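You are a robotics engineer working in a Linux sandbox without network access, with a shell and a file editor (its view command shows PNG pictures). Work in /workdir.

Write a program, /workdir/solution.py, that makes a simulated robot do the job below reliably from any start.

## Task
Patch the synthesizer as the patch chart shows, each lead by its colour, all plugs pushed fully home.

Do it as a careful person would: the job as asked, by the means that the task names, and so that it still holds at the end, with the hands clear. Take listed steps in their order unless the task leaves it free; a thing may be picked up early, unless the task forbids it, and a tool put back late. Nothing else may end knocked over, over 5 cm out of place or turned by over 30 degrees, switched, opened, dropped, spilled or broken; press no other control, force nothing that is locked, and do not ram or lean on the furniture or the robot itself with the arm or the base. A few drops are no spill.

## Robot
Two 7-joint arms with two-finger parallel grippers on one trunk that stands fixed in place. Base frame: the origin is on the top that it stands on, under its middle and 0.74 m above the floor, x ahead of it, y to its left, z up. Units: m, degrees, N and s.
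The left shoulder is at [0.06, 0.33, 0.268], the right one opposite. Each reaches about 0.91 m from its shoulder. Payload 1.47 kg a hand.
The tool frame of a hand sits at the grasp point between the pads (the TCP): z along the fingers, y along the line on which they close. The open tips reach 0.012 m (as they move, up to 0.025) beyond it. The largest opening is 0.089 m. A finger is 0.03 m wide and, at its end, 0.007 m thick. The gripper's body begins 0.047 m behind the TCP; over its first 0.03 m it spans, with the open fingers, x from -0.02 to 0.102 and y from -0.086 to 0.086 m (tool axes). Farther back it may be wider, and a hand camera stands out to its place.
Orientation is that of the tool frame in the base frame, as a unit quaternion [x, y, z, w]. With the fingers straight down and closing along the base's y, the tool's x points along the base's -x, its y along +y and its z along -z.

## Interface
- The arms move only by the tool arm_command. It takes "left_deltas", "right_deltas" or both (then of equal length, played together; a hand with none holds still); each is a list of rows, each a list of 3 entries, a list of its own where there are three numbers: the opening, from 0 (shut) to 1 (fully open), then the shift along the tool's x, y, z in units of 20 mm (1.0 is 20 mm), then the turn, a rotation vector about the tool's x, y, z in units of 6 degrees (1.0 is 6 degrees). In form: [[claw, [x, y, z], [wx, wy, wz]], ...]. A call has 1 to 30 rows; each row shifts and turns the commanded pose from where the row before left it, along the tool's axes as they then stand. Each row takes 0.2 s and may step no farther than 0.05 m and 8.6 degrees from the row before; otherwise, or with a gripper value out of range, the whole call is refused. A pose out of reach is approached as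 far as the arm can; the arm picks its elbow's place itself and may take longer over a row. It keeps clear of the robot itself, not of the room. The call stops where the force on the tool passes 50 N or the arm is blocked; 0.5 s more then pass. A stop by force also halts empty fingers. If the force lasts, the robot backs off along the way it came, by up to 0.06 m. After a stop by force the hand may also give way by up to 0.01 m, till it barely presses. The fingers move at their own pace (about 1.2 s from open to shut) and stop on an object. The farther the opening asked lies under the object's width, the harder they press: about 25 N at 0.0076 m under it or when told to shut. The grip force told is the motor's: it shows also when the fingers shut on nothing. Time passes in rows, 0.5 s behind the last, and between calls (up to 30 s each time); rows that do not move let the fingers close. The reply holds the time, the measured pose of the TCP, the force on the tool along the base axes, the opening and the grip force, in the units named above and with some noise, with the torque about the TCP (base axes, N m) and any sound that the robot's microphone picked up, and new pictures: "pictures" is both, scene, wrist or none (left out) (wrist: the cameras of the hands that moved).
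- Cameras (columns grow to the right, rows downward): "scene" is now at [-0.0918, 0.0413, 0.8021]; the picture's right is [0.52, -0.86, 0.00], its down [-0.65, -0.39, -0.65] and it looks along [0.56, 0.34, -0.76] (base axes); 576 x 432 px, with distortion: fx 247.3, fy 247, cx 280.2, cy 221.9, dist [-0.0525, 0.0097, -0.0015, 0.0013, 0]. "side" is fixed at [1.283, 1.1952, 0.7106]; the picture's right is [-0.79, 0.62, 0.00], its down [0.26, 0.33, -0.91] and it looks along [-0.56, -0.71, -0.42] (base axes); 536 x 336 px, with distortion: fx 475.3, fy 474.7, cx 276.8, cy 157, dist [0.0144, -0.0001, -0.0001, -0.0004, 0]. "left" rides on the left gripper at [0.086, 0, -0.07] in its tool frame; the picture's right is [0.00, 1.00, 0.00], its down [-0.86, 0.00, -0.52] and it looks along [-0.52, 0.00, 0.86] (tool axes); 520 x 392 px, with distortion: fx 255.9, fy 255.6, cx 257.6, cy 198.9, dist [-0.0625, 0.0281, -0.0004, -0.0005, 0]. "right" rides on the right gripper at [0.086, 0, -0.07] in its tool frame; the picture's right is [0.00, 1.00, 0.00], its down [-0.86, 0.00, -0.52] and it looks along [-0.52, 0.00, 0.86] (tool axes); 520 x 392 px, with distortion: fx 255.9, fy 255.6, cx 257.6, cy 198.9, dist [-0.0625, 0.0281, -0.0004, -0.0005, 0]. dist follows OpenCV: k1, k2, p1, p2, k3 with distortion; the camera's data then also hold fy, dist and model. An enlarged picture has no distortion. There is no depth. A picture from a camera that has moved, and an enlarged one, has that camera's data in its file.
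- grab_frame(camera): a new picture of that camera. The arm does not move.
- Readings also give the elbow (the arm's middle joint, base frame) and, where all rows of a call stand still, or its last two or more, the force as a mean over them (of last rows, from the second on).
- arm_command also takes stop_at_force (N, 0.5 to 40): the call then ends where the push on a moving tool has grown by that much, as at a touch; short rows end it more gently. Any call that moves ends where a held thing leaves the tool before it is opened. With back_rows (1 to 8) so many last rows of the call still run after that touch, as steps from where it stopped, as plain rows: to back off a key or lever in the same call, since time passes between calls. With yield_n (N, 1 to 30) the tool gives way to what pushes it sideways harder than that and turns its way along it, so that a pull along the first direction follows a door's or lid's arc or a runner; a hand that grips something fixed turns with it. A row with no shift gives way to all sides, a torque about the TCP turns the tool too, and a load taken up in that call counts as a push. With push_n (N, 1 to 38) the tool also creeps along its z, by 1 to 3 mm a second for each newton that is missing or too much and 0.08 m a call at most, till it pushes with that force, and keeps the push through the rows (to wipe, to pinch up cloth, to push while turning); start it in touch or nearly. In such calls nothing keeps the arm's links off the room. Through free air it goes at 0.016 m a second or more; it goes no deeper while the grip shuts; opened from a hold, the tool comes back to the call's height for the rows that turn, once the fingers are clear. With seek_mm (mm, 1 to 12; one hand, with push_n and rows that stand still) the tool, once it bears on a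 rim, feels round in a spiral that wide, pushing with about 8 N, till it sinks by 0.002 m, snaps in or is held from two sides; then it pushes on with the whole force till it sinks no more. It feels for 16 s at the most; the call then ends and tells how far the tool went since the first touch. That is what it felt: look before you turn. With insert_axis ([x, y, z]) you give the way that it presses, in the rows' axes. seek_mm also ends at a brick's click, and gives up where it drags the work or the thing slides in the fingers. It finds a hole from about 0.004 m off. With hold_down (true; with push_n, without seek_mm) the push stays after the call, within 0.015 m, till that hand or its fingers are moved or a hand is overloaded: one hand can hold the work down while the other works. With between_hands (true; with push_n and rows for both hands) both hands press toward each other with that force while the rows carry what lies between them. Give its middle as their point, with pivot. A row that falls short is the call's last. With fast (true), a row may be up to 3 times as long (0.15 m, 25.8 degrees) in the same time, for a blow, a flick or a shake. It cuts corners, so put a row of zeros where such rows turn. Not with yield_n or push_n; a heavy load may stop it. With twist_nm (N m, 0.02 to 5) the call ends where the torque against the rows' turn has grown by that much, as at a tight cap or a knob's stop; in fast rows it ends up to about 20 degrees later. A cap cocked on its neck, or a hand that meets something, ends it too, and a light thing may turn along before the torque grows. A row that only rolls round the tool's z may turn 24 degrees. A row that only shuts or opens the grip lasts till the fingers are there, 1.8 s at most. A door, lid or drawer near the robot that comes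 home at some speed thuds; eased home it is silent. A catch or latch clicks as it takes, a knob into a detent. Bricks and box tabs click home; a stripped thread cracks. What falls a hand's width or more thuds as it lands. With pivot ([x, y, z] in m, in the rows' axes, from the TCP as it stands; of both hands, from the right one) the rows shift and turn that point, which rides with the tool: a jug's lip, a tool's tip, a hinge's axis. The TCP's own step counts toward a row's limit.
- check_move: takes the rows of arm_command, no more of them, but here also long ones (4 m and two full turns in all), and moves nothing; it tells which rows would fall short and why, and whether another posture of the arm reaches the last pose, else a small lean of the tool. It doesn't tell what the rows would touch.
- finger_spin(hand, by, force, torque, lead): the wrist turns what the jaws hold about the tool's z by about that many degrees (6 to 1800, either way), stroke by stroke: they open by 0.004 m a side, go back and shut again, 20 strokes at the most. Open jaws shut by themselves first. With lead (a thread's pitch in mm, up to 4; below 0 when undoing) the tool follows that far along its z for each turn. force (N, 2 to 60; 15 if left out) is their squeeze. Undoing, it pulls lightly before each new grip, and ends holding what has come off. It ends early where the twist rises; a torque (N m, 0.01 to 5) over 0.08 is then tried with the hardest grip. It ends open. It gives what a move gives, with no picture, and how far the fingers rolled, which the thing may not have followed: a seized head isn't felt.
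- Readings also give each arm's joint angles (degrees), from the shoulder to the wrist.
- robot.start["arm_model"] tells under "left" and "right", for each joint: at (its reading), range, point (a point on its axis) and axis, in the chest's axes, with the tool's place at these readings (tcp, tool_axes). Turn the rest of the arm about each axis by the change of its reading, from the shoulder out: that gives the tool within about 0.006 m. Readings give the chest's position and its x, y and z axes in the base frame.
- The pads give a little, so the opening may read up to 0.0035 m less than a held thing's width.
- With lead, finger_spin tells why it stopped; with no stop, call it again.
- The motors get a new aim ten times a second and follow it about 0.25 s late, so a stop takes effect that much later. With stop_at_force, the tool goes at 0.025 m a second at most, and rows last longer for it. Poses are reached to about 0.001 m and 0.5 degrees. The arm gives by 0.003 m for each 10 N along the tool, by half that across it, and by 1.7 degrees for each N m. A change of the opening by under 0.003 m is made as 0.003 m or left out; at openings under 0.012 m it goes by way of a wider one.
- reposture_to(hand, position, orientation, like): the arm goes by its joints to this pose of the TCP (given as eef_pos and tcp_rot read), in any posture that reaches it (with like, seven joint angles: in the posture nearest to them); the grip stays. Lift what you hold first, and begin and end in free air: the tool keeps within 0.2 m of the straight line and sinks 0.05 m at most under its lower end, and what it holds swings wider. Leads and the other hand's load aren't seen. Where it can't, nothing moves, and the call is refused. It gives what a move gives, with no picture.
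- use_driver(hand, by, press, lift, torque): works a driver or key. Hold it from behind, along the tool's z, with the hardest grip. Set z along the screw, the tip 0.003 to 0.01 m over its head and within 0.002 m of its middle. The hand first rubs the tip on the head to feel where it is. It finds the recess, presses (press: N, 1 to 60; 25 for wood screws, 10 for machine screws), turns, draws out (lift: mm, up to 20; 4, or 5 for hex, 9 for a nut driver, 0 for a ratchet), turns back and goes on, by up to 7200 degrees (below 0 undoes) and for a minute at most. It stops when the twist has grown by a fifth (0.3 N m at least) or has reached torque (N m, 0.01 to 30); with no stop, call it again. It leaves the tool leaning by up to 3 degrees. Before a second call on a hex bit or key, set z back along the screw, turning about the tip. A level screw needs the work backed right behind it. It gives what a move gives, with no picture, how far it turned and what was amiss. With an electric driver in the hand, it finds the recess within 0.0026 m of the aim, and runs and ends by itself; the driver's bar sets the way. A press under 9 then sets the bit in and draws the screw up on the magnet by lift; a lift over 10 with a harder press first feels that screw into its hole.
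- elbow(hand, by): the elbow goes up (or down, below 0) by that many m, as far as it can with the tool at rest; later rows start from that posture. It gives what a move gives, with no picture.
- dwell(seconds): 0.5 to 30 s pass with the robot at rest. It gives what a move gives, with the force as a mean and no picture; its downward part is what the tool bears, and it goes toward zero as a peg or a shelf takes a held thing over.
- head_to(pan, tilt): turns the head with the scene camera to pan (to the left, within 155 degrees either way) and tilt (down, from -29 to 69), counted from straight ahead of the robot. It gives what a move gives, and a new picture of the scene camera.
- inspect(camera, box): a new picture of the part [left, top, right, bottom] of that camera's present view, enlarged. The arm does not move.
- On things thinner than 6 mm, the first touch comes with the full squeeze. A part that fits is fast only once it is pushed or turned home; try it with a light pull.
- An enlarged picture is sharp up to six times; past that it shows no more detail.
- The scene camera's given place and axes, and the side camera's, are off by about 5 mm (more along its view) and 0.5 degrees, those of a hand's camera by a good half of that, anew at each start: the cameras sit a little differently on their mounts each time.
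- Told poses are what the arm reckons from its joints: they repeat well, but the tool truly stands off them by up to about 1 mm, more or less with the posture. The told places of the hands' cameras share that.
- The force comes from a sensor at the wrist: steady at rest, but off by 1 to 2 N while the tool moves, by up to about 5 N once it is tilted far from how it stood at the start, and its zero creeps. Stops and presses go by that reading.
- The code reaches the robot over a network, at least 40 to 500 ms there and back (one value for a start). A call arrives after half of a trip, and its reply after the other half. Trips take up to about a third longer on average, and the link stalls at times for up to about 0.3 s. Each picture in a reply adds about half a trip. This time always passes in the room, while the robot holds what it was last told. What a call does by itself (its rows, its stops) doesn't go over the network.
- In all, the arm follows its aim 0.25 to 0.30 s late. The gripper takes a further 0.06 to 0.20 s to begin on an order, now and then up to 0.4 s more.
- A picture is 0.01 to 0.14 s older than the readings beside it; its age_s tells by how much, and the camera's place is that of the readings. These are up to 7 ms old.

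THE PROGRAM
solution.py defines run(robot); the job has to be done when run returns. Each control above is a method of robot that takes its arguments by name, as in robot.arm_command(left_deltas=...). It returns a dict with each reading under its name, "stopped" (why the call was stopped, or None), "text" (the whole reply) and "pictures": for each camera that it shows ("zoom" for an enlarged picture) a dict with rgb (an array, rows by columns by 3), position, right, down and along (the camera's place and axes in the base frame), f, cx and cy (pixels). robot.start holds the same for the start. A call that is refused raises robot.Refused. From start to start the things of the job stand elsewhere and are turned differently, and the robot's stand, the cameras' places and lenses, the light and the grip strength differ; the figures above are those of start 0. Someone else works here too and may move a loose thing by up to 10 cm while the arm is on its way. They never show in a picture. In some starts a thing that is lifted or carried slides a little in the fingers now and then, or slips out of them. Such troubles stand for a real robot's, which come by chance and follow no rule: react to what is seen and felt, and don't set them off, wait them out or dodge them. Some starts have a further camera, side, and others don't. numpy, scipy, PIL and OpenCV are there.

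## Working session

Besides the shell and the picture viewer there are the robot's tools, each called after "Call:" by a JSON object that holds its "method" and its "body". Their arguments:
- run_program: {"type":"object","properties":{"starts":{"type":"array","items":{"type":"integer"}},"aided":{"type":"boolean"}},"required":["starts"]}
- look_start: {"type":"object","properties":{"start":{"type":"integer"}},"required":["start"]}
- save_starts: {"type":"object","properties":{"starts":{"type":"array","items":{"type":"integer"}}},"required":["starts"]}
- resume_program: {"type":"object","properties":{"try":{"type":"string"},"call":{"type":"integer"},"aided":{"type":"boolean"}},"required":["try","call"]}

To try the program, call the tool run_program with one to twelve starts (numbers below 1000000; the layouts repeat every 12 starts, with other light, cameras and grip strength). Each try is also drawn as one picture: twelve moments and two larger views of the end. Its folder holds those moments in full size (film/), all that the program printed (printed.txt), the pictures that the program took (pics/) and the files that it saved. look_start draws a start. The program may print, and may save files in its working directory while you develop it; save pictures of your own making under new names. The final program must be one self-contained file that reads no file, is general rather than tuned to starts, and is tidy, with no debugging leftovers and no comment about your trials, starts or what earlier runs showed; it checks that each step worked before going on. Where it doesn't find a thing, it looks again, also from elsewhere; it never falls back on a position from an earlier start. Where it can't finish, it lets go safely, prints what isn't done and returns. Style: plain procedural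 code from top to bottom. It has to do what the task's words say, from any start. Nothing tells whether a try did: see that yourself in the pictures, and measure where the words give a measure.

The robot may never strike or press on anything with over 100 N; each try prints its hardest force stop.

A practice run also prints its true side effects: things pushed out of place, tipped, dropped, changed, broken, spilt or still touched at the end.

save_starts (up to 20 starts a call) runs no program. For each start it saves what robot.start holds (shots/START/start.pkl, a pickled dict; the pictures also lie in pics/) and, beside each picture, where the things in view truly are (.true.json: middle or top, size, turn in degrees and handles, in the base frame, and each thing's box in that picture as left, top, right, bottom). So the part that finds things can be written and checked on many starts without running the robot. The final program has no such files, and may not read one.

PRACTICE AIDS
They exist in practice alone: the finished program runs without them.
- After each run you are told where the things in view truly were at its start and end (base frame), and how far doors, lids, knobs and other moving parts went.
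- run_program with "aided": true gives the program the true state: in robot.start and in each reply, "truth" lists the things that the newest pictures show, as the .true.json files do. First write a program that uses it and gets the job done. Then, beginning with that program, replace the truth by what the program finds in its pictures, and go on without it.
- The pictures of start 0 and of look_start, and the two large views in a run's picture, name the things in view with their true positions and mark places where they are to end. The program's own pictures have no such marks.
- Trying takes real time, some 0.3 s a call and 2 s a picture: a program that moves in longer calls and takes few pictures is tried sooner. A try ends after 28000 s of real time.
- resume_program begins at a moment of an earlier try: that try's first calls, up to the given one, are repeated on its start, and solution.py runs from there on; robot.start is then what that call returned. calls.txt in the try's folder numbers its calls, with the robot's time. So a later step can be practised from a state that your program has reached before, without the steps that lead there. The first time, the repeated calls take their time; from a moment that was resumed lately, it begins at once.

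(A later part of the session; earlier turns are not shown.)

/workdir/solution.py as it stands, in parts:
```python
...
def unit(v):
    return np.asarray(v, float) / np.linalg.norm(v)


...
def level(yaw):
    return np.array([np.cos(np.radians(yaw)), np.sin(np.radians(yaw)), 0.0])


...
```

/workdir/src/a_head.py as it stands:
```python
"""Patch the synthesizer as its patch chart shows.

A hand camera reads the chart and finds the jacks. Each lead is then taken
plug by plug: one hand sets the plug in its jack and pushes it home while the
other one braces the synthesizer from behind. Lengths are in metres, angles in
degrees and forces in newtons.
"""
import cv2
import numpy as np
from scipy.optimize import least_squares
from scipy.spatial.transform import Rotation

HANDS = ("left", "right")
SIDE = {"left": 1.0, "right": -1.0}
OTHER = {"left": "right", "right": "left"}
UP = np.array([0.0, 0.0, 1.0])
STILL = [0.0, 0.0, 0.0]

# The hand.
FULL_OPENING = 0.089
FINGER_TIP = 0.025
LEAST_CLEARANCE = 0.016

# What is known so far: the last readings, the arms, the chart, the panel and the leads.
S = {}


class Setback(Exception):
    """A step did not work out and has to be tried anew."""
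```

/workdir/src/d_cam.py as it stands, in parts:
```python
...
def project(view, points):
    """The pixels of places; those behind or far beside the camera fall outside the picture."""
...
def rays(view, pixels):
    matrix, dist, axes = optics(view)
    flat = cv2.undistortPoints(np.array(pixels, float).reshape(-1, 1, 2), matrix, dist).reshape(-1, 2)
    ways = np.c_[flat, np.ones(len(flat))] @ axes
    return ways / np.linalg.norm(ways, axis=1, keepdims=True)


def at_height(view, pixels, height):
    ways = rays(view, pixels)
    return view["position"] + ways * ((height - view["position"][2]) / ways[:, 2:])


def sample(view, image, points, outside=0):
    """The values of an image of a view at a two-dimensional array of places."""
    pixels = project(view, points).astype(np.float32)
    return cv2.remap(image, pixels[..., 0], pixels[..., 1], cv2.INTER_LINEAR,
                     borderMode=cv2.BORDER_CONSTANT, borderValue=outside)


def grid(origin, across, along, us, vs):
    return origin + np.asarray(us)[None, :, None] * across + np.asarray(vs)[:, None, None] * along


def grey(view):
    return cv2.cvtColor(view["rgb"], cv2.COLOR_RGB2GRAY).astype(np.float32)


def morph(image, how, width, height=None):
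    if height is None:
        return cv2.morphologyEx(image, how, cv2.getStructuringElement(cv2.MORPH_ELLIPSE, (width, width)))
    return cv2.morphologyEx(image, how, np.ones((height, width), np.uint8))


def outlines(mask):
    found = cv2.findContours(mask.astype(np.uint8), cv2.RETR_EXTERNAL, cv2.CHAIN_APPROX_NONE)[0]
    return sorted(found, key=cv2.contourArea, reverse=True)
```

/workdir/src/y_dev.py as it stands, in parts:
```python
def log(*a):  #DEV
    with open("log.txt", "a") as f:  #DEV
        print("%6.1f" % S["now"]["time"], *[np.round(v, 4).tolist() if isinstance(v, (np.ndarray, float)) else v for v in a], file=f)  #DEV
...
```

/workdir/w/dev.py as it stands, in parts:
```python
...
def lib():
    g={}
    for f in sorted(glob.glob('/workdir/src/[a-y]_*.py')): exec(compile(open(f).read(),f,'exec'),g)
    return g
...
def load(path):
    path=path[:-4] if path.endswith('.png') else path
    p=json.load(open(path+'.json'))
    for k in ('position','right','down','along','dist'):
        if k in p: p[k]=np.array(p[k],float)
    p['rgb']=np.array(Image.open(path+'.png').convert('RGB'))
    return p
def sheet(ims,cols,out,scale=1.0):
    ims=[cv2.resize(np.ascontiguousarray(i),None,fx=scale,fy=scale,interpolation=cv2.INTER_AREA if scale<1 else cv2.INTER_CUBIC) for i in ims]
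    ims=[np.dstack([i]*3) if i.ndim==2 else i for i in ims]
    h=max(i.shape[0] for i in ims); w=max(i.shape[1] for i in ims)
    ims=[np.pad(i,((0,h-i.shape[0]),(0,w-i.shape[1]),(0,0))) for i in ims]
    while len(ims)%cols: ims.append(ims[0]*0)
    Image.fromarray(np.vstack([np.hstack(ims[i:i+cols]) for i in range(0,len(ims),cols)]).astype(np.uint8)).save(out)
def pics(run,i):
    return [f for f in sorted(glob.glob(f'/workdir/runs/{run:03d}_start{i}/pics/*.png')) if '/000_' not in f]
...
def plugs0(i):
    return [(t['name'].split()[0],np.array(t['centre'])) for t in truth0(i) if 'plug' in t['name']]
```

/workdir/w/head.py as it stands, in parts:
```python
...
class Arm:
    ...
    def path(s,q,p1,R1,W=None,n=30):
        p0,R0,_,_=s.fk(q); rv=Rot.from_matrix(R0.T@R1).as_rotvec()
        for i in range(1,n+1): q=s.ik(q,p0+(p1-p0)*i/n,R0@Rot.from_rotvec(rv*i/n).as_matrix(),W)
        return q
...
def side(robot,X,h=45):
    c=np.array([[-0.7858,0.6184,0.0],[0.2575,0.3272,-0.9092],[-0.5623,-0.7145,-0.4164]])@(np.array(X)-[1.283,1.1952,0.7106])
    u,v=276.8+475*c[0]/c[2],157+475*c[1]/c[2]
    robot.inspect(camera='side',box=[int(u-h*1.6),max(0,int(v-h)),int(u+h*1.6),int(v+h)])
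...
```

```bash
cd /workdir; python3 - <<'E'
s=open('src/a_head.py').read()
s=s.replace('''# What is known so far''','''# The synthesizer. Places on it are given along the row of jacks, out from the panel and up.
JACKS = 14
PITCH = 0.034
JACK_HEIGHT = 0.048
CASE_DEPTH = 0.110
KNOB_HEIGHT = 0.098
KNOB_ROWS = (-0.045, -0.085)
MAT_HEIGHT = 0.012

# The chart, from the middle of its row of dots.
DOT_HEIGHT = 0.198
CHART_WIDTH = 0.42
CHART_SLOPE = (0.125, -0.263)
CHART_TOP = (-0.031, 0.065)

# A plug, along its axis from the middle of its barrel; the cable leaves on the plus side.
BARREL_RADIUS = 0.007
BARREL_END = 0.0125
COLLAR = -0.0155
PIN_TIP = -0.0455

# The lowest and highest hue and the least saturation of each colour.
COLOURS = {"red": (-20, 12, 0.50), "orange": (12, 31, 0.62), "yellow": (33, 65, 0.52),
           "green": (85, 170, 0.30), "blue": (195, 248, 0.36), "purple": (252, 325, 0.28)}

# What is known so far''')
open('src/a_head.py','w').write(s)
E
cat > src/e_chart.py <<'E'
# ---------------------------------------------------------------- colours and the chart

def colour_mask(view, colour):
    if "hue" not in view:
        smooth = cv2.GaussianBlur(view["rgb"].astype(np.float32), (0, 0), 0.9)
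        view["hue"], share, view["value"] = cv2.split(cv2.cvtColor(smooth, cv2.COLOR_RGB2HSV))
        view["saturation"] = share * view["value"] / (view["value"] + 12.0)
    low, high, least = COLOURS[colour]
    return ((view["hue"] - low) % 360 < high - low) & (view["saturation"] > least)


def patches(view, mask, height, thinnest, thickest):
    """The outline and middle of each part of a mask whose half width, at a height, lies in a range."""
    rows, columns = mask.shape
    corners = rays(view, [[0, 0], [columns, 0], [0, rows], [columns, rows]])
    dip = cv2.resize(np.float32(-corners[:, 2] / (corners @ view["along"])).reshape(2, 2), (256, 256))
    dip = cv2.resize(dip[64:192, 64:192], (columns, rows))
    pixel = (view["position"][2] - height) / np.maximum(dip, 0.05) / view["f"]
    thickness = cv2.distanceTransform(mask.astype(np.uint8), cv2.DIST_L2, 5) * pixel
    found = []
    for core in outlines(thickness > thinnest)[:30]:
        inside = cv2.drawContours(np.zeros(mask.shape, np.uint8), [core], -1, 1, -1)
        if thickness[inside > 0].max() < thickest:
            reach = int(thinnest / pixel[inside > 0].mean() + 1.5)
            outline = outlines(morph(inside, cv2.MORPH_DILATE, 2 * reach + 1) & mask)[0][:, 0]
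            found.append((outline, at_height(view, np.argwhere(inside).mean(axis=0)[::-1], height)[0]))
    return found


def chart_dots(view):
    """The colour and place of each dot on the chart's dark drawing of the panel."""
    pale = view["rgb"].min(axis=2).astype(np.float32)
    white = np.percentile(pale, 97)
    ring = np.array([level(a) * [0.017, 0.012, 0.0] for a in range(0, 360, 20)])
    dots = []
    for colour in COLOURS:
        for _, place in patches(view, colour_mask(view, colour), DOT_HEIGHT, 0.003, 0.009):
            around = (place + ring)[None]
            if np.mean(sample(view, view["value"], around, 255) < 0.5 * white) > 0.6:
                dots.append((colour, place))
    return dots


def read_chart(view):
    """The jacks of each colour, counted from 0 at the reader's left, and where the chart stands; or None."""
    dots = chart_dots(view)
    if len(dots) < 4:
        return None
    places = np.array([place for _, place in dots])
    fitted = cv2.fitLine(np.float32(places[:, :2]), cv2.DIST_WELSCH, 0.004, 0.0001, 0.001).ravel()
    along = np.array([fitted[0], fitted[1], 0.0]) * np.sign(fitted[1])
    origin, out = np.array([fitted[2], fitted[3], DOT_HEIGHT]), np.cross(along, UP)
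    steps = np.arange(-0.4, 0.4, 0.001)
    pale = view["rgb"].min(axis=2).astype(np.float32)
    profile = sample(view, pale, grid(origin, along, out, steps, [0.0]))
    paper = steps[morph(profile, cv2.MORPH_OPEN, 5, 1)[0] > 0.55 * np.percentile(pale, 97)]
    if not (paper < 0).any() or not (paper > 0).any():
        return None
    first, last = paper[paper < 0].max(), paper[paper > 0].min()
    chart = {}
    for colour, place in dots:
        number = ((place - origin) @ along - first) / (last - first) * JACKS - 0.5
        if abs((place - origin) @ out) < 0.008 and -0.5 < number < JACKS - 0.5:
            if abs(number - round(number)) > 0.3:
                return None
            chart.setdefault(colour, []).append(int(round(number)))
    if set(chart) != set(COLOURS) or any(len(set(jacks)) != 2 for jacks in chart.values()):
        return None
    top = origin + along * (first + last - CHART_WIDTH) / 2 + out * CHART_TOP[0] + UP * CHART_TOP[1]
    log("chart", last - first, top, [round(((p - origin) @ along - first) / (last - first) * JACKS - 0.5, 2) for _, p in dots])  #DEV
    return ({colour: sorted(set(jacks)) for colour, jacks in chart.items()},
            (top, along * CHART_WIDTH, out * CHART_SLOPE[0] + UP * CHART_SLOPE[1]))


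E
cat > w/t14.py <<'E'
import sys; sys.path.insert(0,'w')
from dev import *
g=lib(); g['log']=lambda *a: print(*a); globals().update(g)
import time
ims=[]
for s in range(12):
    v=load(pics(9,s)[2]); t0=time.time()
    d=chart_dots(v); r=read_chart(v); print(s,len(d),r and r[0],time.time()-t0)
    im=v['rgb'].copy()
    for c,p in d: cv2.circle(im,tuple(project(v,p).astype(int)),7,(0,255,255),1)
    if r:
        a,b,c=r[1]; cv2.polylines(im,[project(v,np.array([a,a+b,a+b+c,a+c])).astype(np.int32)],True,(255,0,255),1)
    ims.append(im[:260,140:])
sheet(ims,4,'w/a.png')
E
python3 w/t14.py | sed 's/np.float64//g'
```

```text
0 19 None 0.1200551986694336
1 14 None 0.10035252571105957
2 19 None 0.11746358871459961
3 17 None 0.10366153717041016
4 19 None 0.11049008369445801
5 21 None 0.11227273941040039
6 16 None 0.10625338554382324
7 14 None 0.09852719306945801
8 17 None 0.11118841171264648
9 20 None 0.136094331741333
10 15 None 0.10123014450073242
chart 0.39800000000000035 [ 0.1527 -0.1939  0.263 ] [(0.21), (2.15), (9.9), (6.02), (1.2), (7.96), (5.07), (6.99), (3.1), (4.07), (10.87), (8.93)]
11 12 {'red': [0, 2], 'orange': [6, 10], 'yellow': [1, 8], 'green': [5, 7], 'blue': [3, 4], 'purple': [9, 11]} 0.09743642807006836
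```

View /workdir/w/a.png

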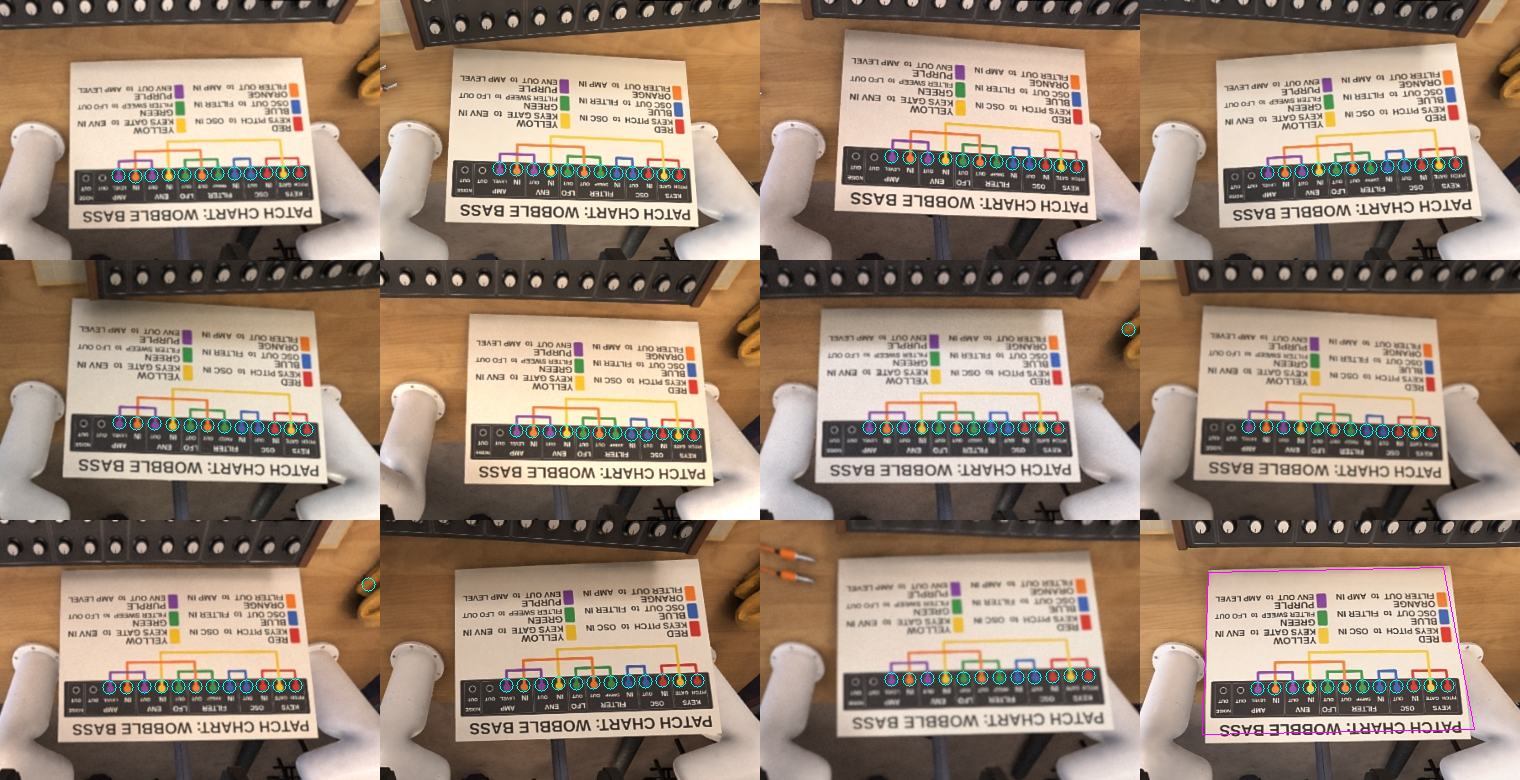

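```bash
cd /workdir; python3 - <<'E'
s=open('src/e_chart.py').read()
a=s.index('def read_chart'); 
s=s[:a]+'''def best_line(places, width):
    """Which places lie on the line that passes most of them, and its middle and its direction to the left."""
    lines = [np.abs(np.cross(places - a, unit(b - a))[:, 2]) < width
             for i, a in enumerate(places) for b in places[:i] if np.linalg.norm(b - a) > 0]
    chosen = max(lines, key=np.sum)
    middle = places[chosen].mean(axis=0)
    along = np.linalg.svd(places[chosen] - middle)[2][0]
    return chosen, middle, along * np.sign(along[1])


def read_chart(view):
    """The jacks of each colour, counted from 0 at the reader's left, and where the chart stands; or None."""
    dots = chart_dots(view)
    if len(dots) < 4:
        return None
    chosen, middle, along = best_line(np.array([place for _, place in dots]), 0.004)
    out = np.cross(along, UP)
    steps = np.arange(-0.4, 0.4, 0.001)
    pale = view["rgb"].min(axis=2).astype(np.float32)
    profile = sample(view, pale, grid(middle, along, out, steps, [0.0]))
    paper = steps[morph(profile, cv2.MORPH_OPEN, 5, 1)[0] > 0.5 * np.percentile(pale, 97)]
    if not (paper < 0).any() or not (paper > 0).any():
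        return None
    first, last = paper[paper < 0].max(), paper[paper > 0].min()
    middle = middle + along * (first + last) / 2
    pitch = (last - first) / (JACKS + 2 * CHART_MARGIN)
    chart = {}
    for (colour, place), on_line in zip(dots, chosen):
        number = (place - middle) @ along / pitch + (JACKS - 1) / 2
        if on_line and -0.5 < number < JACKS - 0.5:
            if abs(number - round(number)) > 0.3:
                return None
            chart.setdefault(colour, set()).add(int(round(number)))
    if set(chart) != set(COLOURS) or any(len(jacks) != 2 for jacks in chart.values()):
        return None
    top = middle - along * CHART_WIDTH / 2 + out * CHART_TOP[0] + UP * CHART_TOP[1]
    log("chart", last - first, top, [round(float((p - middle) @ along / pitch + 6.5), 2) for (_, p), c in zip(dots, chosen) if c])  #DEV
    return ({colour: sorted(jacks) for colour, jacks in chart.items()},
            (top, along * CHART_WIDTH, out * CHART_SLOPE[0] + UP * CHART_SLOPE[1]))


'''
open('src/e_chart.py','w').write(s)
s=open('src/a_head.py').read()
s=s.replace('DOT_HEIGHT = 0.198','DOT_HEIGHT = 0.19\nCHART_MARGIN = 0.2').replace('(-0.031, 0.065)','(-0.036, 0.077)').replace('(0.125, -0.263)','(0.125, -0.267)')
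open('src/a_head.py','w').write(s)
E
python3 w/t14.py | sed 's/np.float64//g'
```

```text
chart 0.39900000000000035 [ 0.1251 -0.1957  0.267 ] [-0.03, 1.97, 9.98, 5.96, 7.98, 0.97, 4.97, 6.98, 3.96, 2.94, 8.98, 10.99]
0 19 {'red': [0, 2], 'orange': [6, 10], 'yellow': [1, 8], 'green': [5, 7], 'blue': [3, 4], 'purple': [9, 11]} 0.13269257545471191
chart 0.40600000000000036 [ 0.1139 -0.1993  0.267 ] [2.02, 0.03, 10.01, 6.0, 8.0, 1.01, 5.02, 7.01, 3.98, 2.99, 11.01, 9.01]
1 14 {'red': [0, 2], 'orange': [6, 10], 'yellow': [1, 8], 'green': [5, 7], 'blue': [3, 4], 'purple': [9, 11]} 0.10631680488586426
chart 0.40400000000000036 [ 0.1352 -0.2179  0.267 ] [-0.01, 2.03, 10.0, 5.99, 8.02, 1.01, 7.01, 5.0, 3.99, 2.98, 10.99, 9.01]
2 19 {'red': [0, 2], 'orange': [6, 10], 'yellow': [1, 8], 'green': [5, 7], 'blue': [3, 4], 'purple': [9, 11]} 0.11587762832641602
chart 0.40500000000000036 [ 0.1459 -0.2144  0.267 ] [2.01, 0.0, 9.97, 5.98, 7.99, 1.0, 6.98, 4.98, 2.99, 3.99, 10.98, 8.98]
3 17 {'red': [0, 2], 'orange': [6, 10], 'yellow': [1, 8], 'green': [5, 7], 'blue': [3, 4], 'purple': [9, 11]} 0.1061100959777832
chart 0.41000000000000036 [ 0.1303 -0.1979  0.267 ] [-0.02, 1.98, 9.99, 5.98, 7.99, 0.98, 6.98, 4.98, 3.97, 2.98, 8.99, 10.98]
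4 19 {'red': [0, 2], 'orange': [6, 10], 'yellow': [1, 8], 'green': [5, 7], 'blue': [3, 4], 'purple': [9, 11]} 0.11136436462402344
chart 0.40100000000000036 [ 0.1164 -0.2261  0.267 ] [0.03, 2.03, 10.01, 6.02, 8.02, 1.03, 5.03, 7.01, 3.98, 2.98, 11.01, 9.0]
5 21 {'red': [0, 2], 'orange': [6, 10], 'yellow': [1, 8], 'green': [5, 7], 'blue': [3, 4], 'purple': [9, 11]} 0.12333273887634277
chart 0.41000000000000036 [ 0.132  -0.1848  0.267 ] [-0.02, 2.0, 10.03, 6.02, 8.03, 1.01, 7.03, 5.01, 3.01, 4.02, 11.02, 9.03]
6 16 {'red': [0, 2], 'orange': [6, 10], 'yellow': [1, 8], 'green': [5, 7], 'blue': [3, 4], 'purple': [9, 11]} 0.11364936828613281
chart 0.40000000000000036 [ 0.1221 -0.1761  0.267 ] [1.97, -0.02, 9.95, 5.95, 7.95, 0.97, 6.95, 4.95, 3.94, 2.94, 10.97, 8.95]
7 14 {'red': [0, 2], 'orange': [6, 10], 'yellow': [1, 8], 'green': [5, 7], 'blue': [3, 4], 'purple': [9, 11]} 0.09849715232849121
chart 0.40000000000000036 [ 0.1402 -0.1812  0.267 ] [0.03, 2.0, 9.99, 5.98, 1.02, 7.99, 6.98, 4.98, 2.97, 3.98, 8.98, 10.99]
8 17 {'red': [0, 2], 'orange': [6, 10], 'yellow': [1, 8], 'green': [5, 7], 'blue': [3, 4], 'purple': [9, 11]} 0.11667108535766602
chart 0.40200000000000036 [ 0.1549 -0.2118  0.267 ] [2.01, 0.01, 6.0, 9.99, 8.0, 1.02, 6.98, 5.01, 2.97, 3.99, 8.99, 10.99]
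9 20 {'red': [0, 2], 'orange': [6, 10], 'yellow': [1, 8], 'green': [5, 7], 'blue': [3, 4], 'purple': [9, 11]} 0.1298055648803711
10 14 None 0.10145211219787598
chart 0.40900000000000036 [ 0.1395 -0.197   0.267 ] [0.01, 2.0, 9.99, 5.99, 1.03, 7.99, 5.01, 6.99, 2.98, 3.99, 10.99, 8.99]
11 12 {'red': [0, 2], 'orange': [6, 10], 'yellow': [1, 8], 'green': [5, 7], 'blue': [3, 4], 'purple': [9, 11]} 0.0954751968383789
```

View /workdir/w/a.png

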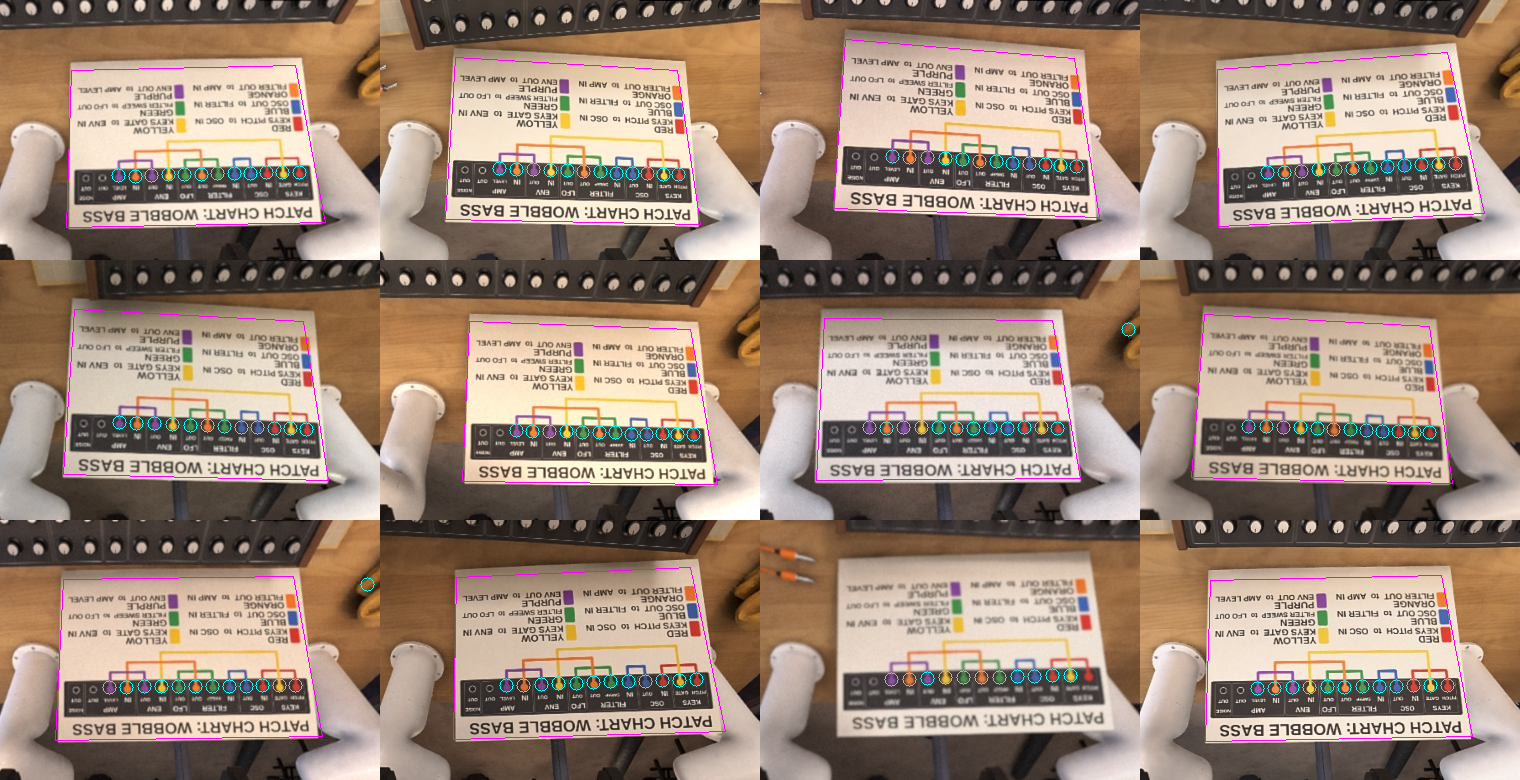

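```bash
cd /workdir; sed -i 's/(0.125, -0.267)/(0.135, -0.267)/' src/a_head.py; sed -i 's/\[0.017, 0.012, 0.0\]/[0.016, 0.012, 0.0]/; s/< 0.5 \* white) > 0.6/< 0.5 * white) > 0.45/' src/e_chart.py
cat > src/f_panel.py <<'E'
# ---------------------------------------------------------------- finding the synthesizer

def on_panel(along, out, height, panel=None):
    """A place given from the first jack along the row, out from the panel and up from the table."""
    origin, yaw = panel or S["panel"]
    return origin + along * level(yaw + 90.0) + out * level(yaw) + height * UP


def from_panel(place):
    origin, yaw = S["panel"]
    return (place - origin) @ np.array([level(yaw + 90.0), level(yaw), UP]).T


def find_case(view):
    """The panel's place and yaw from the two rows of pale knobs on top of the case, or None."""
    cell, count = PITCH / 17, 620
    steps = (np.arange(count) - count / 2) * cell
    centre = np.array([0.42, 0.0, KNOB_HEIGHT])
    places = grid(centre, level(90.0), level(0.0), steps, steps)
    pale = sample(view, view["rgb"].min(axis=2).astype(np.float32), places, 255)
    bright = cv2.GaussianBlur(sample(view, view["rgb"].max(axis=2).astype(np.float32), places, 255), (0, 0), 1.0)
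    ring = np.zeros((19, 19), np.float32)
    cv2.circle(ring, (9, 9), 8, 1.0, 2)
    around = cv2.filter2D(bright, -1, ring / ring.sum())
    knobs = np.clip(cv2.GaussianBlur(pale, (0, 0), 1.6) / (around + 12.0) - 1.0, 0.0, 0.5).astype(np.float32)
    gap = round((KNOB_ROWS[0] - KNOB_ROWS[1]) / cell)
    best = (0.0,)
    for yaw in np.arange(-45.0, 45.1, 1.0):
        turned = cv2.warpAffine(knobs, cv2.getRotationMatrix2D((count / 2, count / 2), -yaw, 1.0), (count, count))
        pairs = turned[gap:] + turned[:-gap]
        score = sum(pairs[:, 17 * k:count - 17 * (JACKS - 1 - k)] for k in range(JACKS))
        out, along = np.unravel_index(np.argmax(score), score.shape)
        if score[out, along] > best[0]:
            rivals = score[out, max(along - 19, 0):along + 20].copy()
            rivals[max(min(along, 19) - 8, 0):min(along, 19) + 9] = 0.0
            best = (score[out, along], rivals.max(), yaw, steps[along], steps[out] - KNOB_ROWS[1])
    log("case", np.array(best))  #DEV
    if best[0] < 4.0 or best[0] - best[1] < 0.2:
        return None
    return on_panel(best[3], best[4], -KNOB_HEIGHT, (centre, best[2])), float(best[2])


def nut_picture(cell):
    """What the pale nut round a jack's dark hole looks like."""
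    half = round(0.009 / cell)
    along, up = np.meshgrid(*[np.arange(-half, half + 1) * cell] * 2)
    radius = np.hypot(along, up)
    return cv2.GaussianBlur(np.float32((radius > 0.0039) & (radius < 0.0064)), (0, 0), 0.0005 / cell)


def jack_sightings(view, panel):
    """The number and place of each empty jack that a view shows near where it is expected."""
    cell = 0.0003
    nut = nut_picture(cell)
    steps = np.arange(-80, 81) * cell
    image = grey(view)
    rows, columns = image.shape
    found = []
    for jack in range(JACKS):
        expected = on_panel(jack * PITCH, 0.0, JACK_HEIGHT, panel)
        pixel = project(view, expected)
        if not (0 < pixel[0] < columns and 0 < pixel[1] < rows):
            continue
        places = grid(expected, level(panel[1] + 90.0), UP, steps, steps)
        match = cv2.matchTemplate(sample(view, image, places), nut, cv2.TM_CCOEFF_NORMED)
        _, likeness, _, (column, line) = cv2.minMaxLoc(match)
        if likeness > 0.6:
            half = len(nut) // 2
            seen = project(view, places[line + half, column + half])
            found.append((jack, at_height(view, seen, JACK_HEIGHT)[0] * [1, 1, 0], likeness))
    return found


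def fit_panel(view, panel):
    """The panel's place and yaw from the jacks in a view, starting from a rough one; or None."""
    found = jack_sightings(view, panel)
    if len(found) < 3:
        return None
    alongs = np.array([jack * PITCH for jack, _, _ in found])[:, None]
    places = np.array([place for _, place, _ in found])

    def misses(guess):
        return (places - alongs * level(guess[2] + 90.0))[:, :2] - guess[:2]

    first = np.r_[np.median(misses([0.0, 0.0, panel[1]]), axis=0), panel[1]]
    fitted = least_squares(lambda guess: misses(guess).ravel() / 0.001, first, loss="soft_l1",
                           x_scale=[0.001, 0.001, 0.3]).x
    good = np.linalg.norm(misses(fitted), axis=1) < 0.003
    log("panel", fitted, [(j, round(l, 2), *np.round(m * 1e3, 1).tolist()) for (j, _, l), m in zip(found, misses(fitted))])  #DEV
    if good.sum() < max(3, 0.6 * len(found)):
        return None
    fitted = least_squares(lambda guess: misses(guess)[good].ravel() / 0.001, fitted, x_scale=[0.001, 0.001, 0.3]).x
    return np.array([fitted[0], fitted[1], 0.0]), float(fitted[2])


E
cat >> w/dev.py <<'E'
def panel0(i):
    G=sorted([p for c,p in plugs0(i) if c=='green']+[p for c,p in plugs0(i) if c=='blue'],key=lambda p:p[0])
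    Y=sorted([p for c,p in plugs0(i) if c=='yellow'],key=lambda p:p[0])
    t=(G[2]+G[3]-Y[0]-Y[1]); t[2]=0; t/=np.linalg.norm(t); n=np.array([t[1],-t[0],0])
    yaw=np.degrees(np.arctan2(n[1],n[0]))+np.degrees(np.arctan2(-0.003,0.32))*0
    return G[0]*[1,1,0]-0.072*n-(0.134+5*0.034)*t,yaw
E
cat > w/t15.py <<'E'
import sys; sys.path.insert(0,'w')
from dev import *
g=lib(); g['log']=lambda *a: print('   ',*a); globals().update(g)
import time
ims=[]
for s in range(12):
    P=pics(9,s); T=panel0(s); S['panel']=T; print(s,T)
    for i in (1,4,19,22):
        v=load(P[i]); t0=time.time(); r=find_case(v)
        print('  pic',i,r and (from_panel(r[0]),round(r[1]-T[1],1)),round(time.time()-t0,2))
        if s==0:
            im=v['rgb'].copy()
            for k in range(14):
                for w in KNOB_ROWS:
                    if r: cv2.circle(im,tuple(project(v,on_panel(k*PITCH,w,KNOB_HEIGHT,r)).astype(int)),2,(0,255,255),1)
            ims.append(im)
sheet(ims,2,'w/a.png')
E
python3 w/t15.py | head -60
```

```text
0 (array([ 0.4547, -0.1253,  0.    ]), np.float64(1.0741699983726216))
    case [13.9081 12.9715  2.     -0.124   0.041 ]
  pic 1 (array([0.0026, 0.0106, 0.    ]), np.float64(0.9)) 0.2
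    case [ 5.0926  5.0926  2.     -0.194   0.071 ]
  pic 4 None 0.18
    case [ 5.6693  5.3465  1.     -0.124   0.069 ]
  pic 19 (array([0.0018, 0.0365, 0.    ]), np.float64(-0.1)) 0.18
    case [ 4.1111  4.076   2.     -0.104  -0.031 ]
  pic 22 None 0.17
1 (array([ 0.456 , -0.2157,  0.    ]), np.float64(4.481105748108879))
    case [13.941  12.9997  4.     -0.228   0.023 ]
  pic 1 (array([-0.0103,  0.0021,  0.    ]), np.float64(-0.5)) 0.17
    case [ 3.7028  3.6278  3.     -0.284   0.005 ]
  pic 4 None 0.17
    case [ 4.3936  4.0796  4.     -0.224   0.053 ]
  pic 19 (array([-0.0066,  0.0321,  0.    ]), np.float64(-0.5)) 0.17
    case [ 3.817   3.7635  6.     -0.162  -0.047 ]
  pic 22 None 0.17
2 (array([ 0.4425, -0.2426,  0.    ]), np.float64(-1.789910608246071))
    case [13.7659 12.929  -2.     -0.242   0.041 ]
  pic 1 (array([-0.0004,  0.01  ,  0.    ]), np.float64(-0.2)) 0.17
    case [ 4.6539  4.6539 -1.     -0.316   0.063 ]
  pic 4 None 0.17
    case [ 5.8781  5.7172 -2.     -0.246   0.065 ]
  pic 19 None 0.17
    case [ 3.982   3.9446 -2.     -0.282  -0.037 ]
  pic 22 None 0.17
3 (array([ 0.442 , -0.1155,  0.    ]), np.float64(-3.219494896852832))
    case [13.9834 12.9955 -3.     -0.112   0.027 ]
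  pic 1 (array([ 0.0022, -0.0011,  0.    ]), np.float64(0.2)) 0.17
    case [ 4.7549  4.7549 -2.     -0.186   0.063 ]
  pic 4 None 0.17
    case [ 6.0782  5.8579 -3.     -0.116   0.063 ]
  pic 19 (array([-0.0017,  0.035 ,  0.    ]), np.float64(0.2)) 0.16
    case [ 3.4036  3.3876 -4.     -0.106  -0.043 ]
  pic 22 None 0.17
4 (array([ 0.4534, -0.2957,  0.    ]), np.float64(2.326361803575063))
    case [13.9998 12.9998  3.     -0.288   0.021 ]
  pic 1 (array([0.0091, 0.003 , 0.    ]), np.float64(0.7)) 0.17
    case [ 3.7323  3.6817  0.     -0.364   0.005 ]
  pic 4 None 0.16
    case [ 4.6625  4.2518  2.     -0.288   0.051 ]
  pic 19 (array([0.0085, 0.028 , 0.    ]), np.float64(-0.3)) 0.16
    case [ 3.2211  3.2211 -1.     -0.376   0.051 ]
  pic 22 None 0.16
5 (array([ 0.4284, -0.1164,  0.    ]), np.float64(-1.2531453191430137))
    case [13.9756 12.9863 -1.     -0.126   0.023 ]
  pic 1 (array([-0.0098,  0.0126,  0.    ]), np.float64(0.3)) 0.16
    case [ 4.5499  4.5499 -2.     -0.186   0.001 ]
  pic 4 None 0.16
    case [ 5.817   5.4845 -1.     -0.116   0.047 ]
  pic 19 (array([0.0004, 0.0366, 0.    ]), np.float64(0.3)) 0.16
    case [ 3.4151  3.3224 -1.     -0.078  -0.051 ]
  pic 22 None 0.16
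6 (array([ 0.4389, -0.1087,  0.    ]), np.float64(0.5371321970091154))
    case [14.    13.     0.    -0.116  0.011]
  pic 1 (array([-0.0073, -0.0079,  0.    ]), np.float64(-0.5)) 0.16
    case [ 4.122  4.122 -2.    -0.182 -0.005]
  pic 4 None 0.17
    case [ 5.0227  4.5413  0.     -0.106   0.047 ]
```

View /workdir/w/a.png

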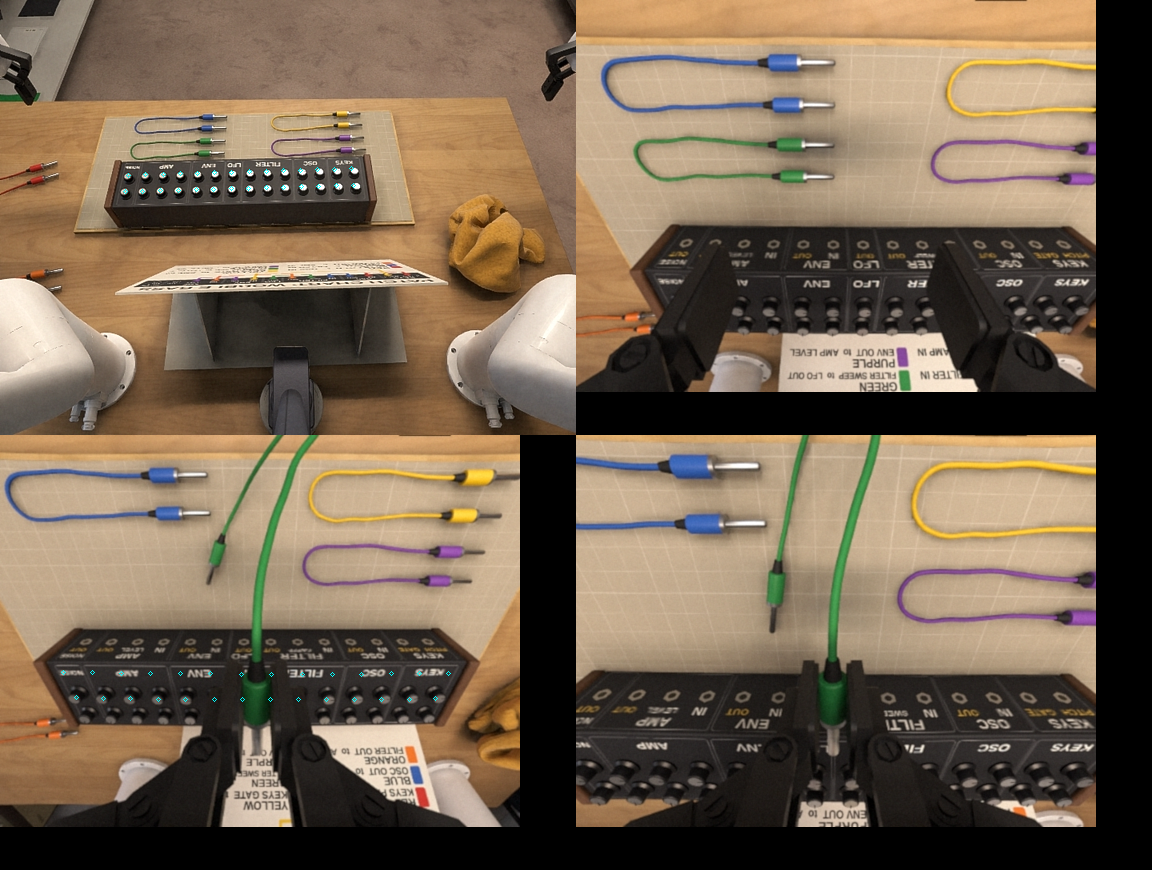

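```bash
cd /workdir; cat > w/t15.py <<'E'
import sys; sys.path.insert(0,'w')
from dev import *
g=lib(); V=len(sys.argv)>1; g['log']=lambda *a: V and print('   ',*a); globals().update(g)
import time
ims=[]
for s in range(12 if not V else 2):
    P=pics(9,s); T=panel0(s); S['panel']=T; 
    c=find_case(load(P[1])); out=[]
    for i in (4,5,19,22,25,28,29):
        v=load(P[i]); t0=time.time(); r=fit_panel(v,c)
        out.append('%2d:'%len(jack_sightings(v,c))+('None' if not r else '%5.1f %5.1f %4.1f'%(*((on_panel(5*PITCH,0,0,r)-on_panel(5*PITCH,0,0))@np.array([level(T[1]+90),level(T[1])]).T*1e3),r[1]-T[1])))
        if s==0 and r:
            ims.append(sample(v,v['rgb'],grid(on_panel(0,0,0.048,r),level(r[1]+90),-UP,np.arange(-0.04,0.48,0.0004),np.arange(-0.03,0.03,0.0004))))
    print(s,' | '.join(out))
sheet(ims,1,'w/a.png')
E
python3 w/t15.py 1; python3 w/t15.py
```

```text
    case [13.9081 12.9715  2.     -0.124   0.041 ]
    panel [ 0.4587 -0.1234  1.2315] [(0, 0.83, -0.1, 1.5), (1, 0.85, 0.0, 1.2), (2, 0.86, 0.1, 1.0), (3, 0.87, -0.1, 0.7), (5, 0.89, 0.1, 0.1), (6, 0.89, -0.1, -0.0), (7, 0.89, 0.0, -0.1), (8, 0.89, -0.1, -0.5), (9, 0.89, -0.1, -0.3), (10, 0.88, 0.0, -0.6), (11, 0.88, -0.2, -0.4), (12, 0.64, 0.4, -0.8), (13, 0.86, -0.1, -0.7)]
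    panel [ 0.4584 -0.1239  1.2466] [(3, 0.93, 0.0, 0.7), (5, 0.94, -0.0, 0.3), (6, 0.94, 0.1, 0.1), (7, 0.94, -0.1, -0.0), (8, 0.94, 0.0, 0.1), (9, 0.94, -0.2, 0.0), (10, 0.94, -0.1, -0.2), (11, 0.93, 0.0, -0.4), (12, 0.68, 0.4, -0.6), (13, 0.93, -0.1, -0.0)]
    panel [ 0.4585 -0.1236  1.2349] [(0, 0.78, -0.0, 0.8), (1, 0.79, -0.0, 0.5), (2, 0.8, -0.1, 0.5), (3, 0.81, 0.1, 0.3), (4, 0.82, 0.0, 0.3), (5, 0.82, -0.0, -0.1), (6, 0.83, 0.1, -0.0), (7, 0.83, 0.0, -0.2), (8, 0.82, -0.0, -0.2), (9, 0.82, 0.1, -0.4), (10, 0.81, 0.0, -0.5), (11, 0.81, -0.0, -0.4), (12, 0.79, -0.1, -0.1), (13, 0.78, 0.0, -0.3)]
    panel [ 0.4589 -0.124   1.2878] [(0, 0.89, -0.2, 1.7), (1, 0.9, 0.1, 1.5), (2, 0.91, -0.0, 1.0), (3, 0.92, -0.1, 0.5), (4, 0.93, 0.1, 0.3), (5, 0.92, 0.0, 0.1), (8, 0.91, -0.0, -0.2), (9, 0.93, 0.2, -0.8), (10, 0.92, 0.1, -0.8), (11, 0.91, -0.0, -0.7), (12, 0.9, -0.2, -0.7), (13, 0.88, 0.0, -0.9)]
    panel [ 0.4582 -0.1242  1.297 ] [(0, 0.91, -0.1, 0.7), (1, 0.92, 0.1, 0.6), (2, 0.93, 0.0, 0.2), (3, 0.94, -0.0, -0.0), (7, 0.94, -0.1, -0.3), (8, 0.93, 0.1, -0.4), (9, 0.93, 0.0, -0.4), (10, 0.92, -0.1, -0.3)]
    panel [ 0.4589 -0.1245  1.3984] [(1, 0.94, 0.2, 1.6), (2, 0.94, -0.2, 0.8), (3, 0.94, -0.0, 0.3), (5, 0.93, -0.2, -0.3), (7, 0.96, 0.1, -0.5), (8, 0.95, 0.2, -0.9), (9, 0.95, -0.1, -0.4)]
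0 13:  1.9   3.6  0.2 | 10:  1.3   3.2  0.2 | 14:  1.7   3.4  0.2 | 12:  1.3   3.6  0.2 |  8:  1.1   2.9  0.2 |  7:  0.8   3.3  0.3 |  1:None
    case [13.941  12.9997  4.     -0.228   0.023 ]
    panel [ 0.4555 -0.2143  4.4722] [(0, 0.9, -0.1, -3.0), (1, 0.9, 0.1, -2.1), (2, 0.92, 0.1, -1.9), (3, 0.92, 0.1, -1.6), (4, 0.85, 0.3, -1.0), (5, 0.93, 0.0, -0.6), (6, 0.95, 0.0, -0.3), (7, 0.94, -0.0, 0.1), (8, 0.94, -0.1, 0.9), (9, 0.94, -0.1, 1.1), (10, 0.94, -0.1, 1.8), (11, 0.93, -0.1, 2.3), (12, 0.92, 0.1, 2.7), (13, 0.92, -0.2, 3.5)]
    panel [ 0.4551 -0.2137  4.5007] [(3, 0.95, 0.0, -2.6), (4, 0.87, 0.3, -1.9), (5, 0.95, 0.0, -1.5), (6, 0.95, -0.0, -1.1), (7, 0.96, -0.0, -0.6), (8, 0.96, -0.0, -0.0), (9, 0.95, -0.1, 0.6), (10, 0.95, -0.1, 1.1), (11, 0.96, -0.1, 1.7), (12, 0.93, 0.2, 2.2), (13, 0.93, -0.2, 2.8)]
    panel [ 0.4562 -0.213   4.4707] [(0, 0.86, -0.1, -2.6), (1, 0.87, -0.0, -2.1), (2, 0.89, 0.1, -1.8), (3, 0.89, 0.1, -1.5), (4, 0.89, 0.2, -1.1), (5, 0.9, 0.0, -0.7), (6, 0.9, 0.1, -0.4), (7, 0.72, -0.1, 0.6), (8, 0.9, 0.0, 0.5), (9, 0.9, 0.1, 1.0), (10, 0.89, -0.1, 1.5), (11, 0.89, -0.0, 2.0), (12, 0.88, -0.2, 2.7), (13, 0.87, -0.2, 3.0)]
    panel [ 0.4548 -0.2133  4.5505] [(0, 0.92, 0.1, -3.9), (1, 0.93, 0.1, -3.6), (2, 0.94, 0.1, -3.1), (3, 0.96, 0.1, -2.5), (4, 0.95, 0.0, -1.8), (5, 0.96, -0.0, -1.3), (8, 0.72, -0.2, 1.3), (9, 0.95, 0.1, 1.6), (10, 0.95, 0.0, 2.6), (11, 0.94, -0.0, 3.5), (12, 0.95, -0.1, 4.3), (13, 0.93, -0.2, 5.1)]
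    panel [ 0.4544 -0.2135  4.5357] [(0, 0.94, 0.1, -3.9), (1, 0.95, 0.1, -3.3), (2, 0.96, 0.0, -2.5), (3, 0.96, -0.0, -2.0), (7, 0.95, 0.1, 1.7), (8, 0.96, -0.0, 2.7), (9, 0.95, -0.1, 3.5), (10, 0.95, -0.2, 4.8)]
    panel [ 0.4522 -0.2143  4.6303] [(1, 0.96, -0.0, -5.3), (2, 0.95, 0.2, -3.8), (3, 0.96, 0.0, -2.8), (5, 0.9, 0.0, -0.0), (7, 0.96, 0.0, 2.9), (8, 0.96, -0.3, 4.6), (9, 0.95, -0.0, 6.1)]
1 14:  1.3  -0.4 -0.1 | 11:  2.1  -0.8 -0.0 | 14:  2.5   0.5 -0.0 | 12:None |  8:None |  7:None |  1:None
0 13:  1.9   3.6  0.2 | 10:  1.3   3.2  0.2 | 14:  1.7   3.4  0.2 | 12:  1.3   3.6  0.2 |  8:  1.1   2.9  0.2 |  7:  0.8   3.3  0.3 |  1:None
1 14:  1.3  -0.4 -0.1 | 11:  2.1  -0.8 -0.0 | 14:  2.5   0.5 -0.0 | 12:None |  8:None |  7:None |  1:None
2 14: -4.4   1.3  0.0 | 11: -4.7   0.4  0.0 | 13: -4.7   1.9  0.0 | 11: -4.7   0.9 -0.0 |  8: -4.5   0.8 -0.0 |  7: -4.5   0.0 -0.1 |  1:None
3 14: -2.4   0.1 -0.2 | 11: -2.7  -0.4 -0.1 | 14: -2.5   0.0 -0.1 | 12: -2.7  -0.2 -0.1 |  8: -2.7  -0.0 -0.1 |  7: -2.6  -0.3 -0.2 |  1:None
4 14:  1.3  -4.9 -0.3 | 11:  1.8  -5.5 -0.2 | 13:  1.6  -4.0 -0.2 | 12:None |  9:None |  7:None |  1:None
5 12: -0.6   2.3  0.1 |  9: -0.9   1.8  0.1 | 13: -1.0   2.2  0.1 | 11: -1.2   2.0  0.1 |  7: -1.2   1.7  0.0 |  6: -1.7   2.3  0.1 |  1:None
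6 14:None | 11: -3.1  -4.7 -0.6 | 14: -3.1  -2.4 -0.5 | 12:None |  8:None |  7:None |  1:None
7 14:  0.5   0.9  0.6 | 11:  0.0   0.5  0.6 | 14:  0.8  -0.5  0.5 | 12:  0.1   0.5  0.7 |  8:  0.0  -0.3  0.6 |  7: -0.9   0.7  0.9 |  1:None
8 14: -0.6   1.3  0.6 | 11: -1.3   0.9  0.6 | 14: -0.6  -0.0  0.5 | 12: -1.3   1.0  0.6 |  9: -2.1   0.2  0.6 |  7: -1.7   1.0  0.8 |  1:None
9 14:  0.1  -0.1  0.0 | 11: -0.4  -0.4  0.1 | 14: -0.2  -0.8  0.0 | 12: -0.4  -0.5  0.1 |  9: -1.3  -0.2  0.1 |  7: -0.7   0.8  0.1 |  1:None
10 14:  1.2   1.4 -0.2 | 11:  1.6   0.9 -0.1 | 14:  1.8   1.4 -0.1 | 12:  1.8   1.2 -0.1 |  8:  1.6   1.4 -0.1 |  7:  1.9   0.5 -0.2 |  1:None
11 14: -1.4  -2.1 -0.1 | 11: -1.0  -2.5 -0.0 | 14: -0.7  -2.0 -0.0 | 12:None |  8:None |  7:None |  1:None
```

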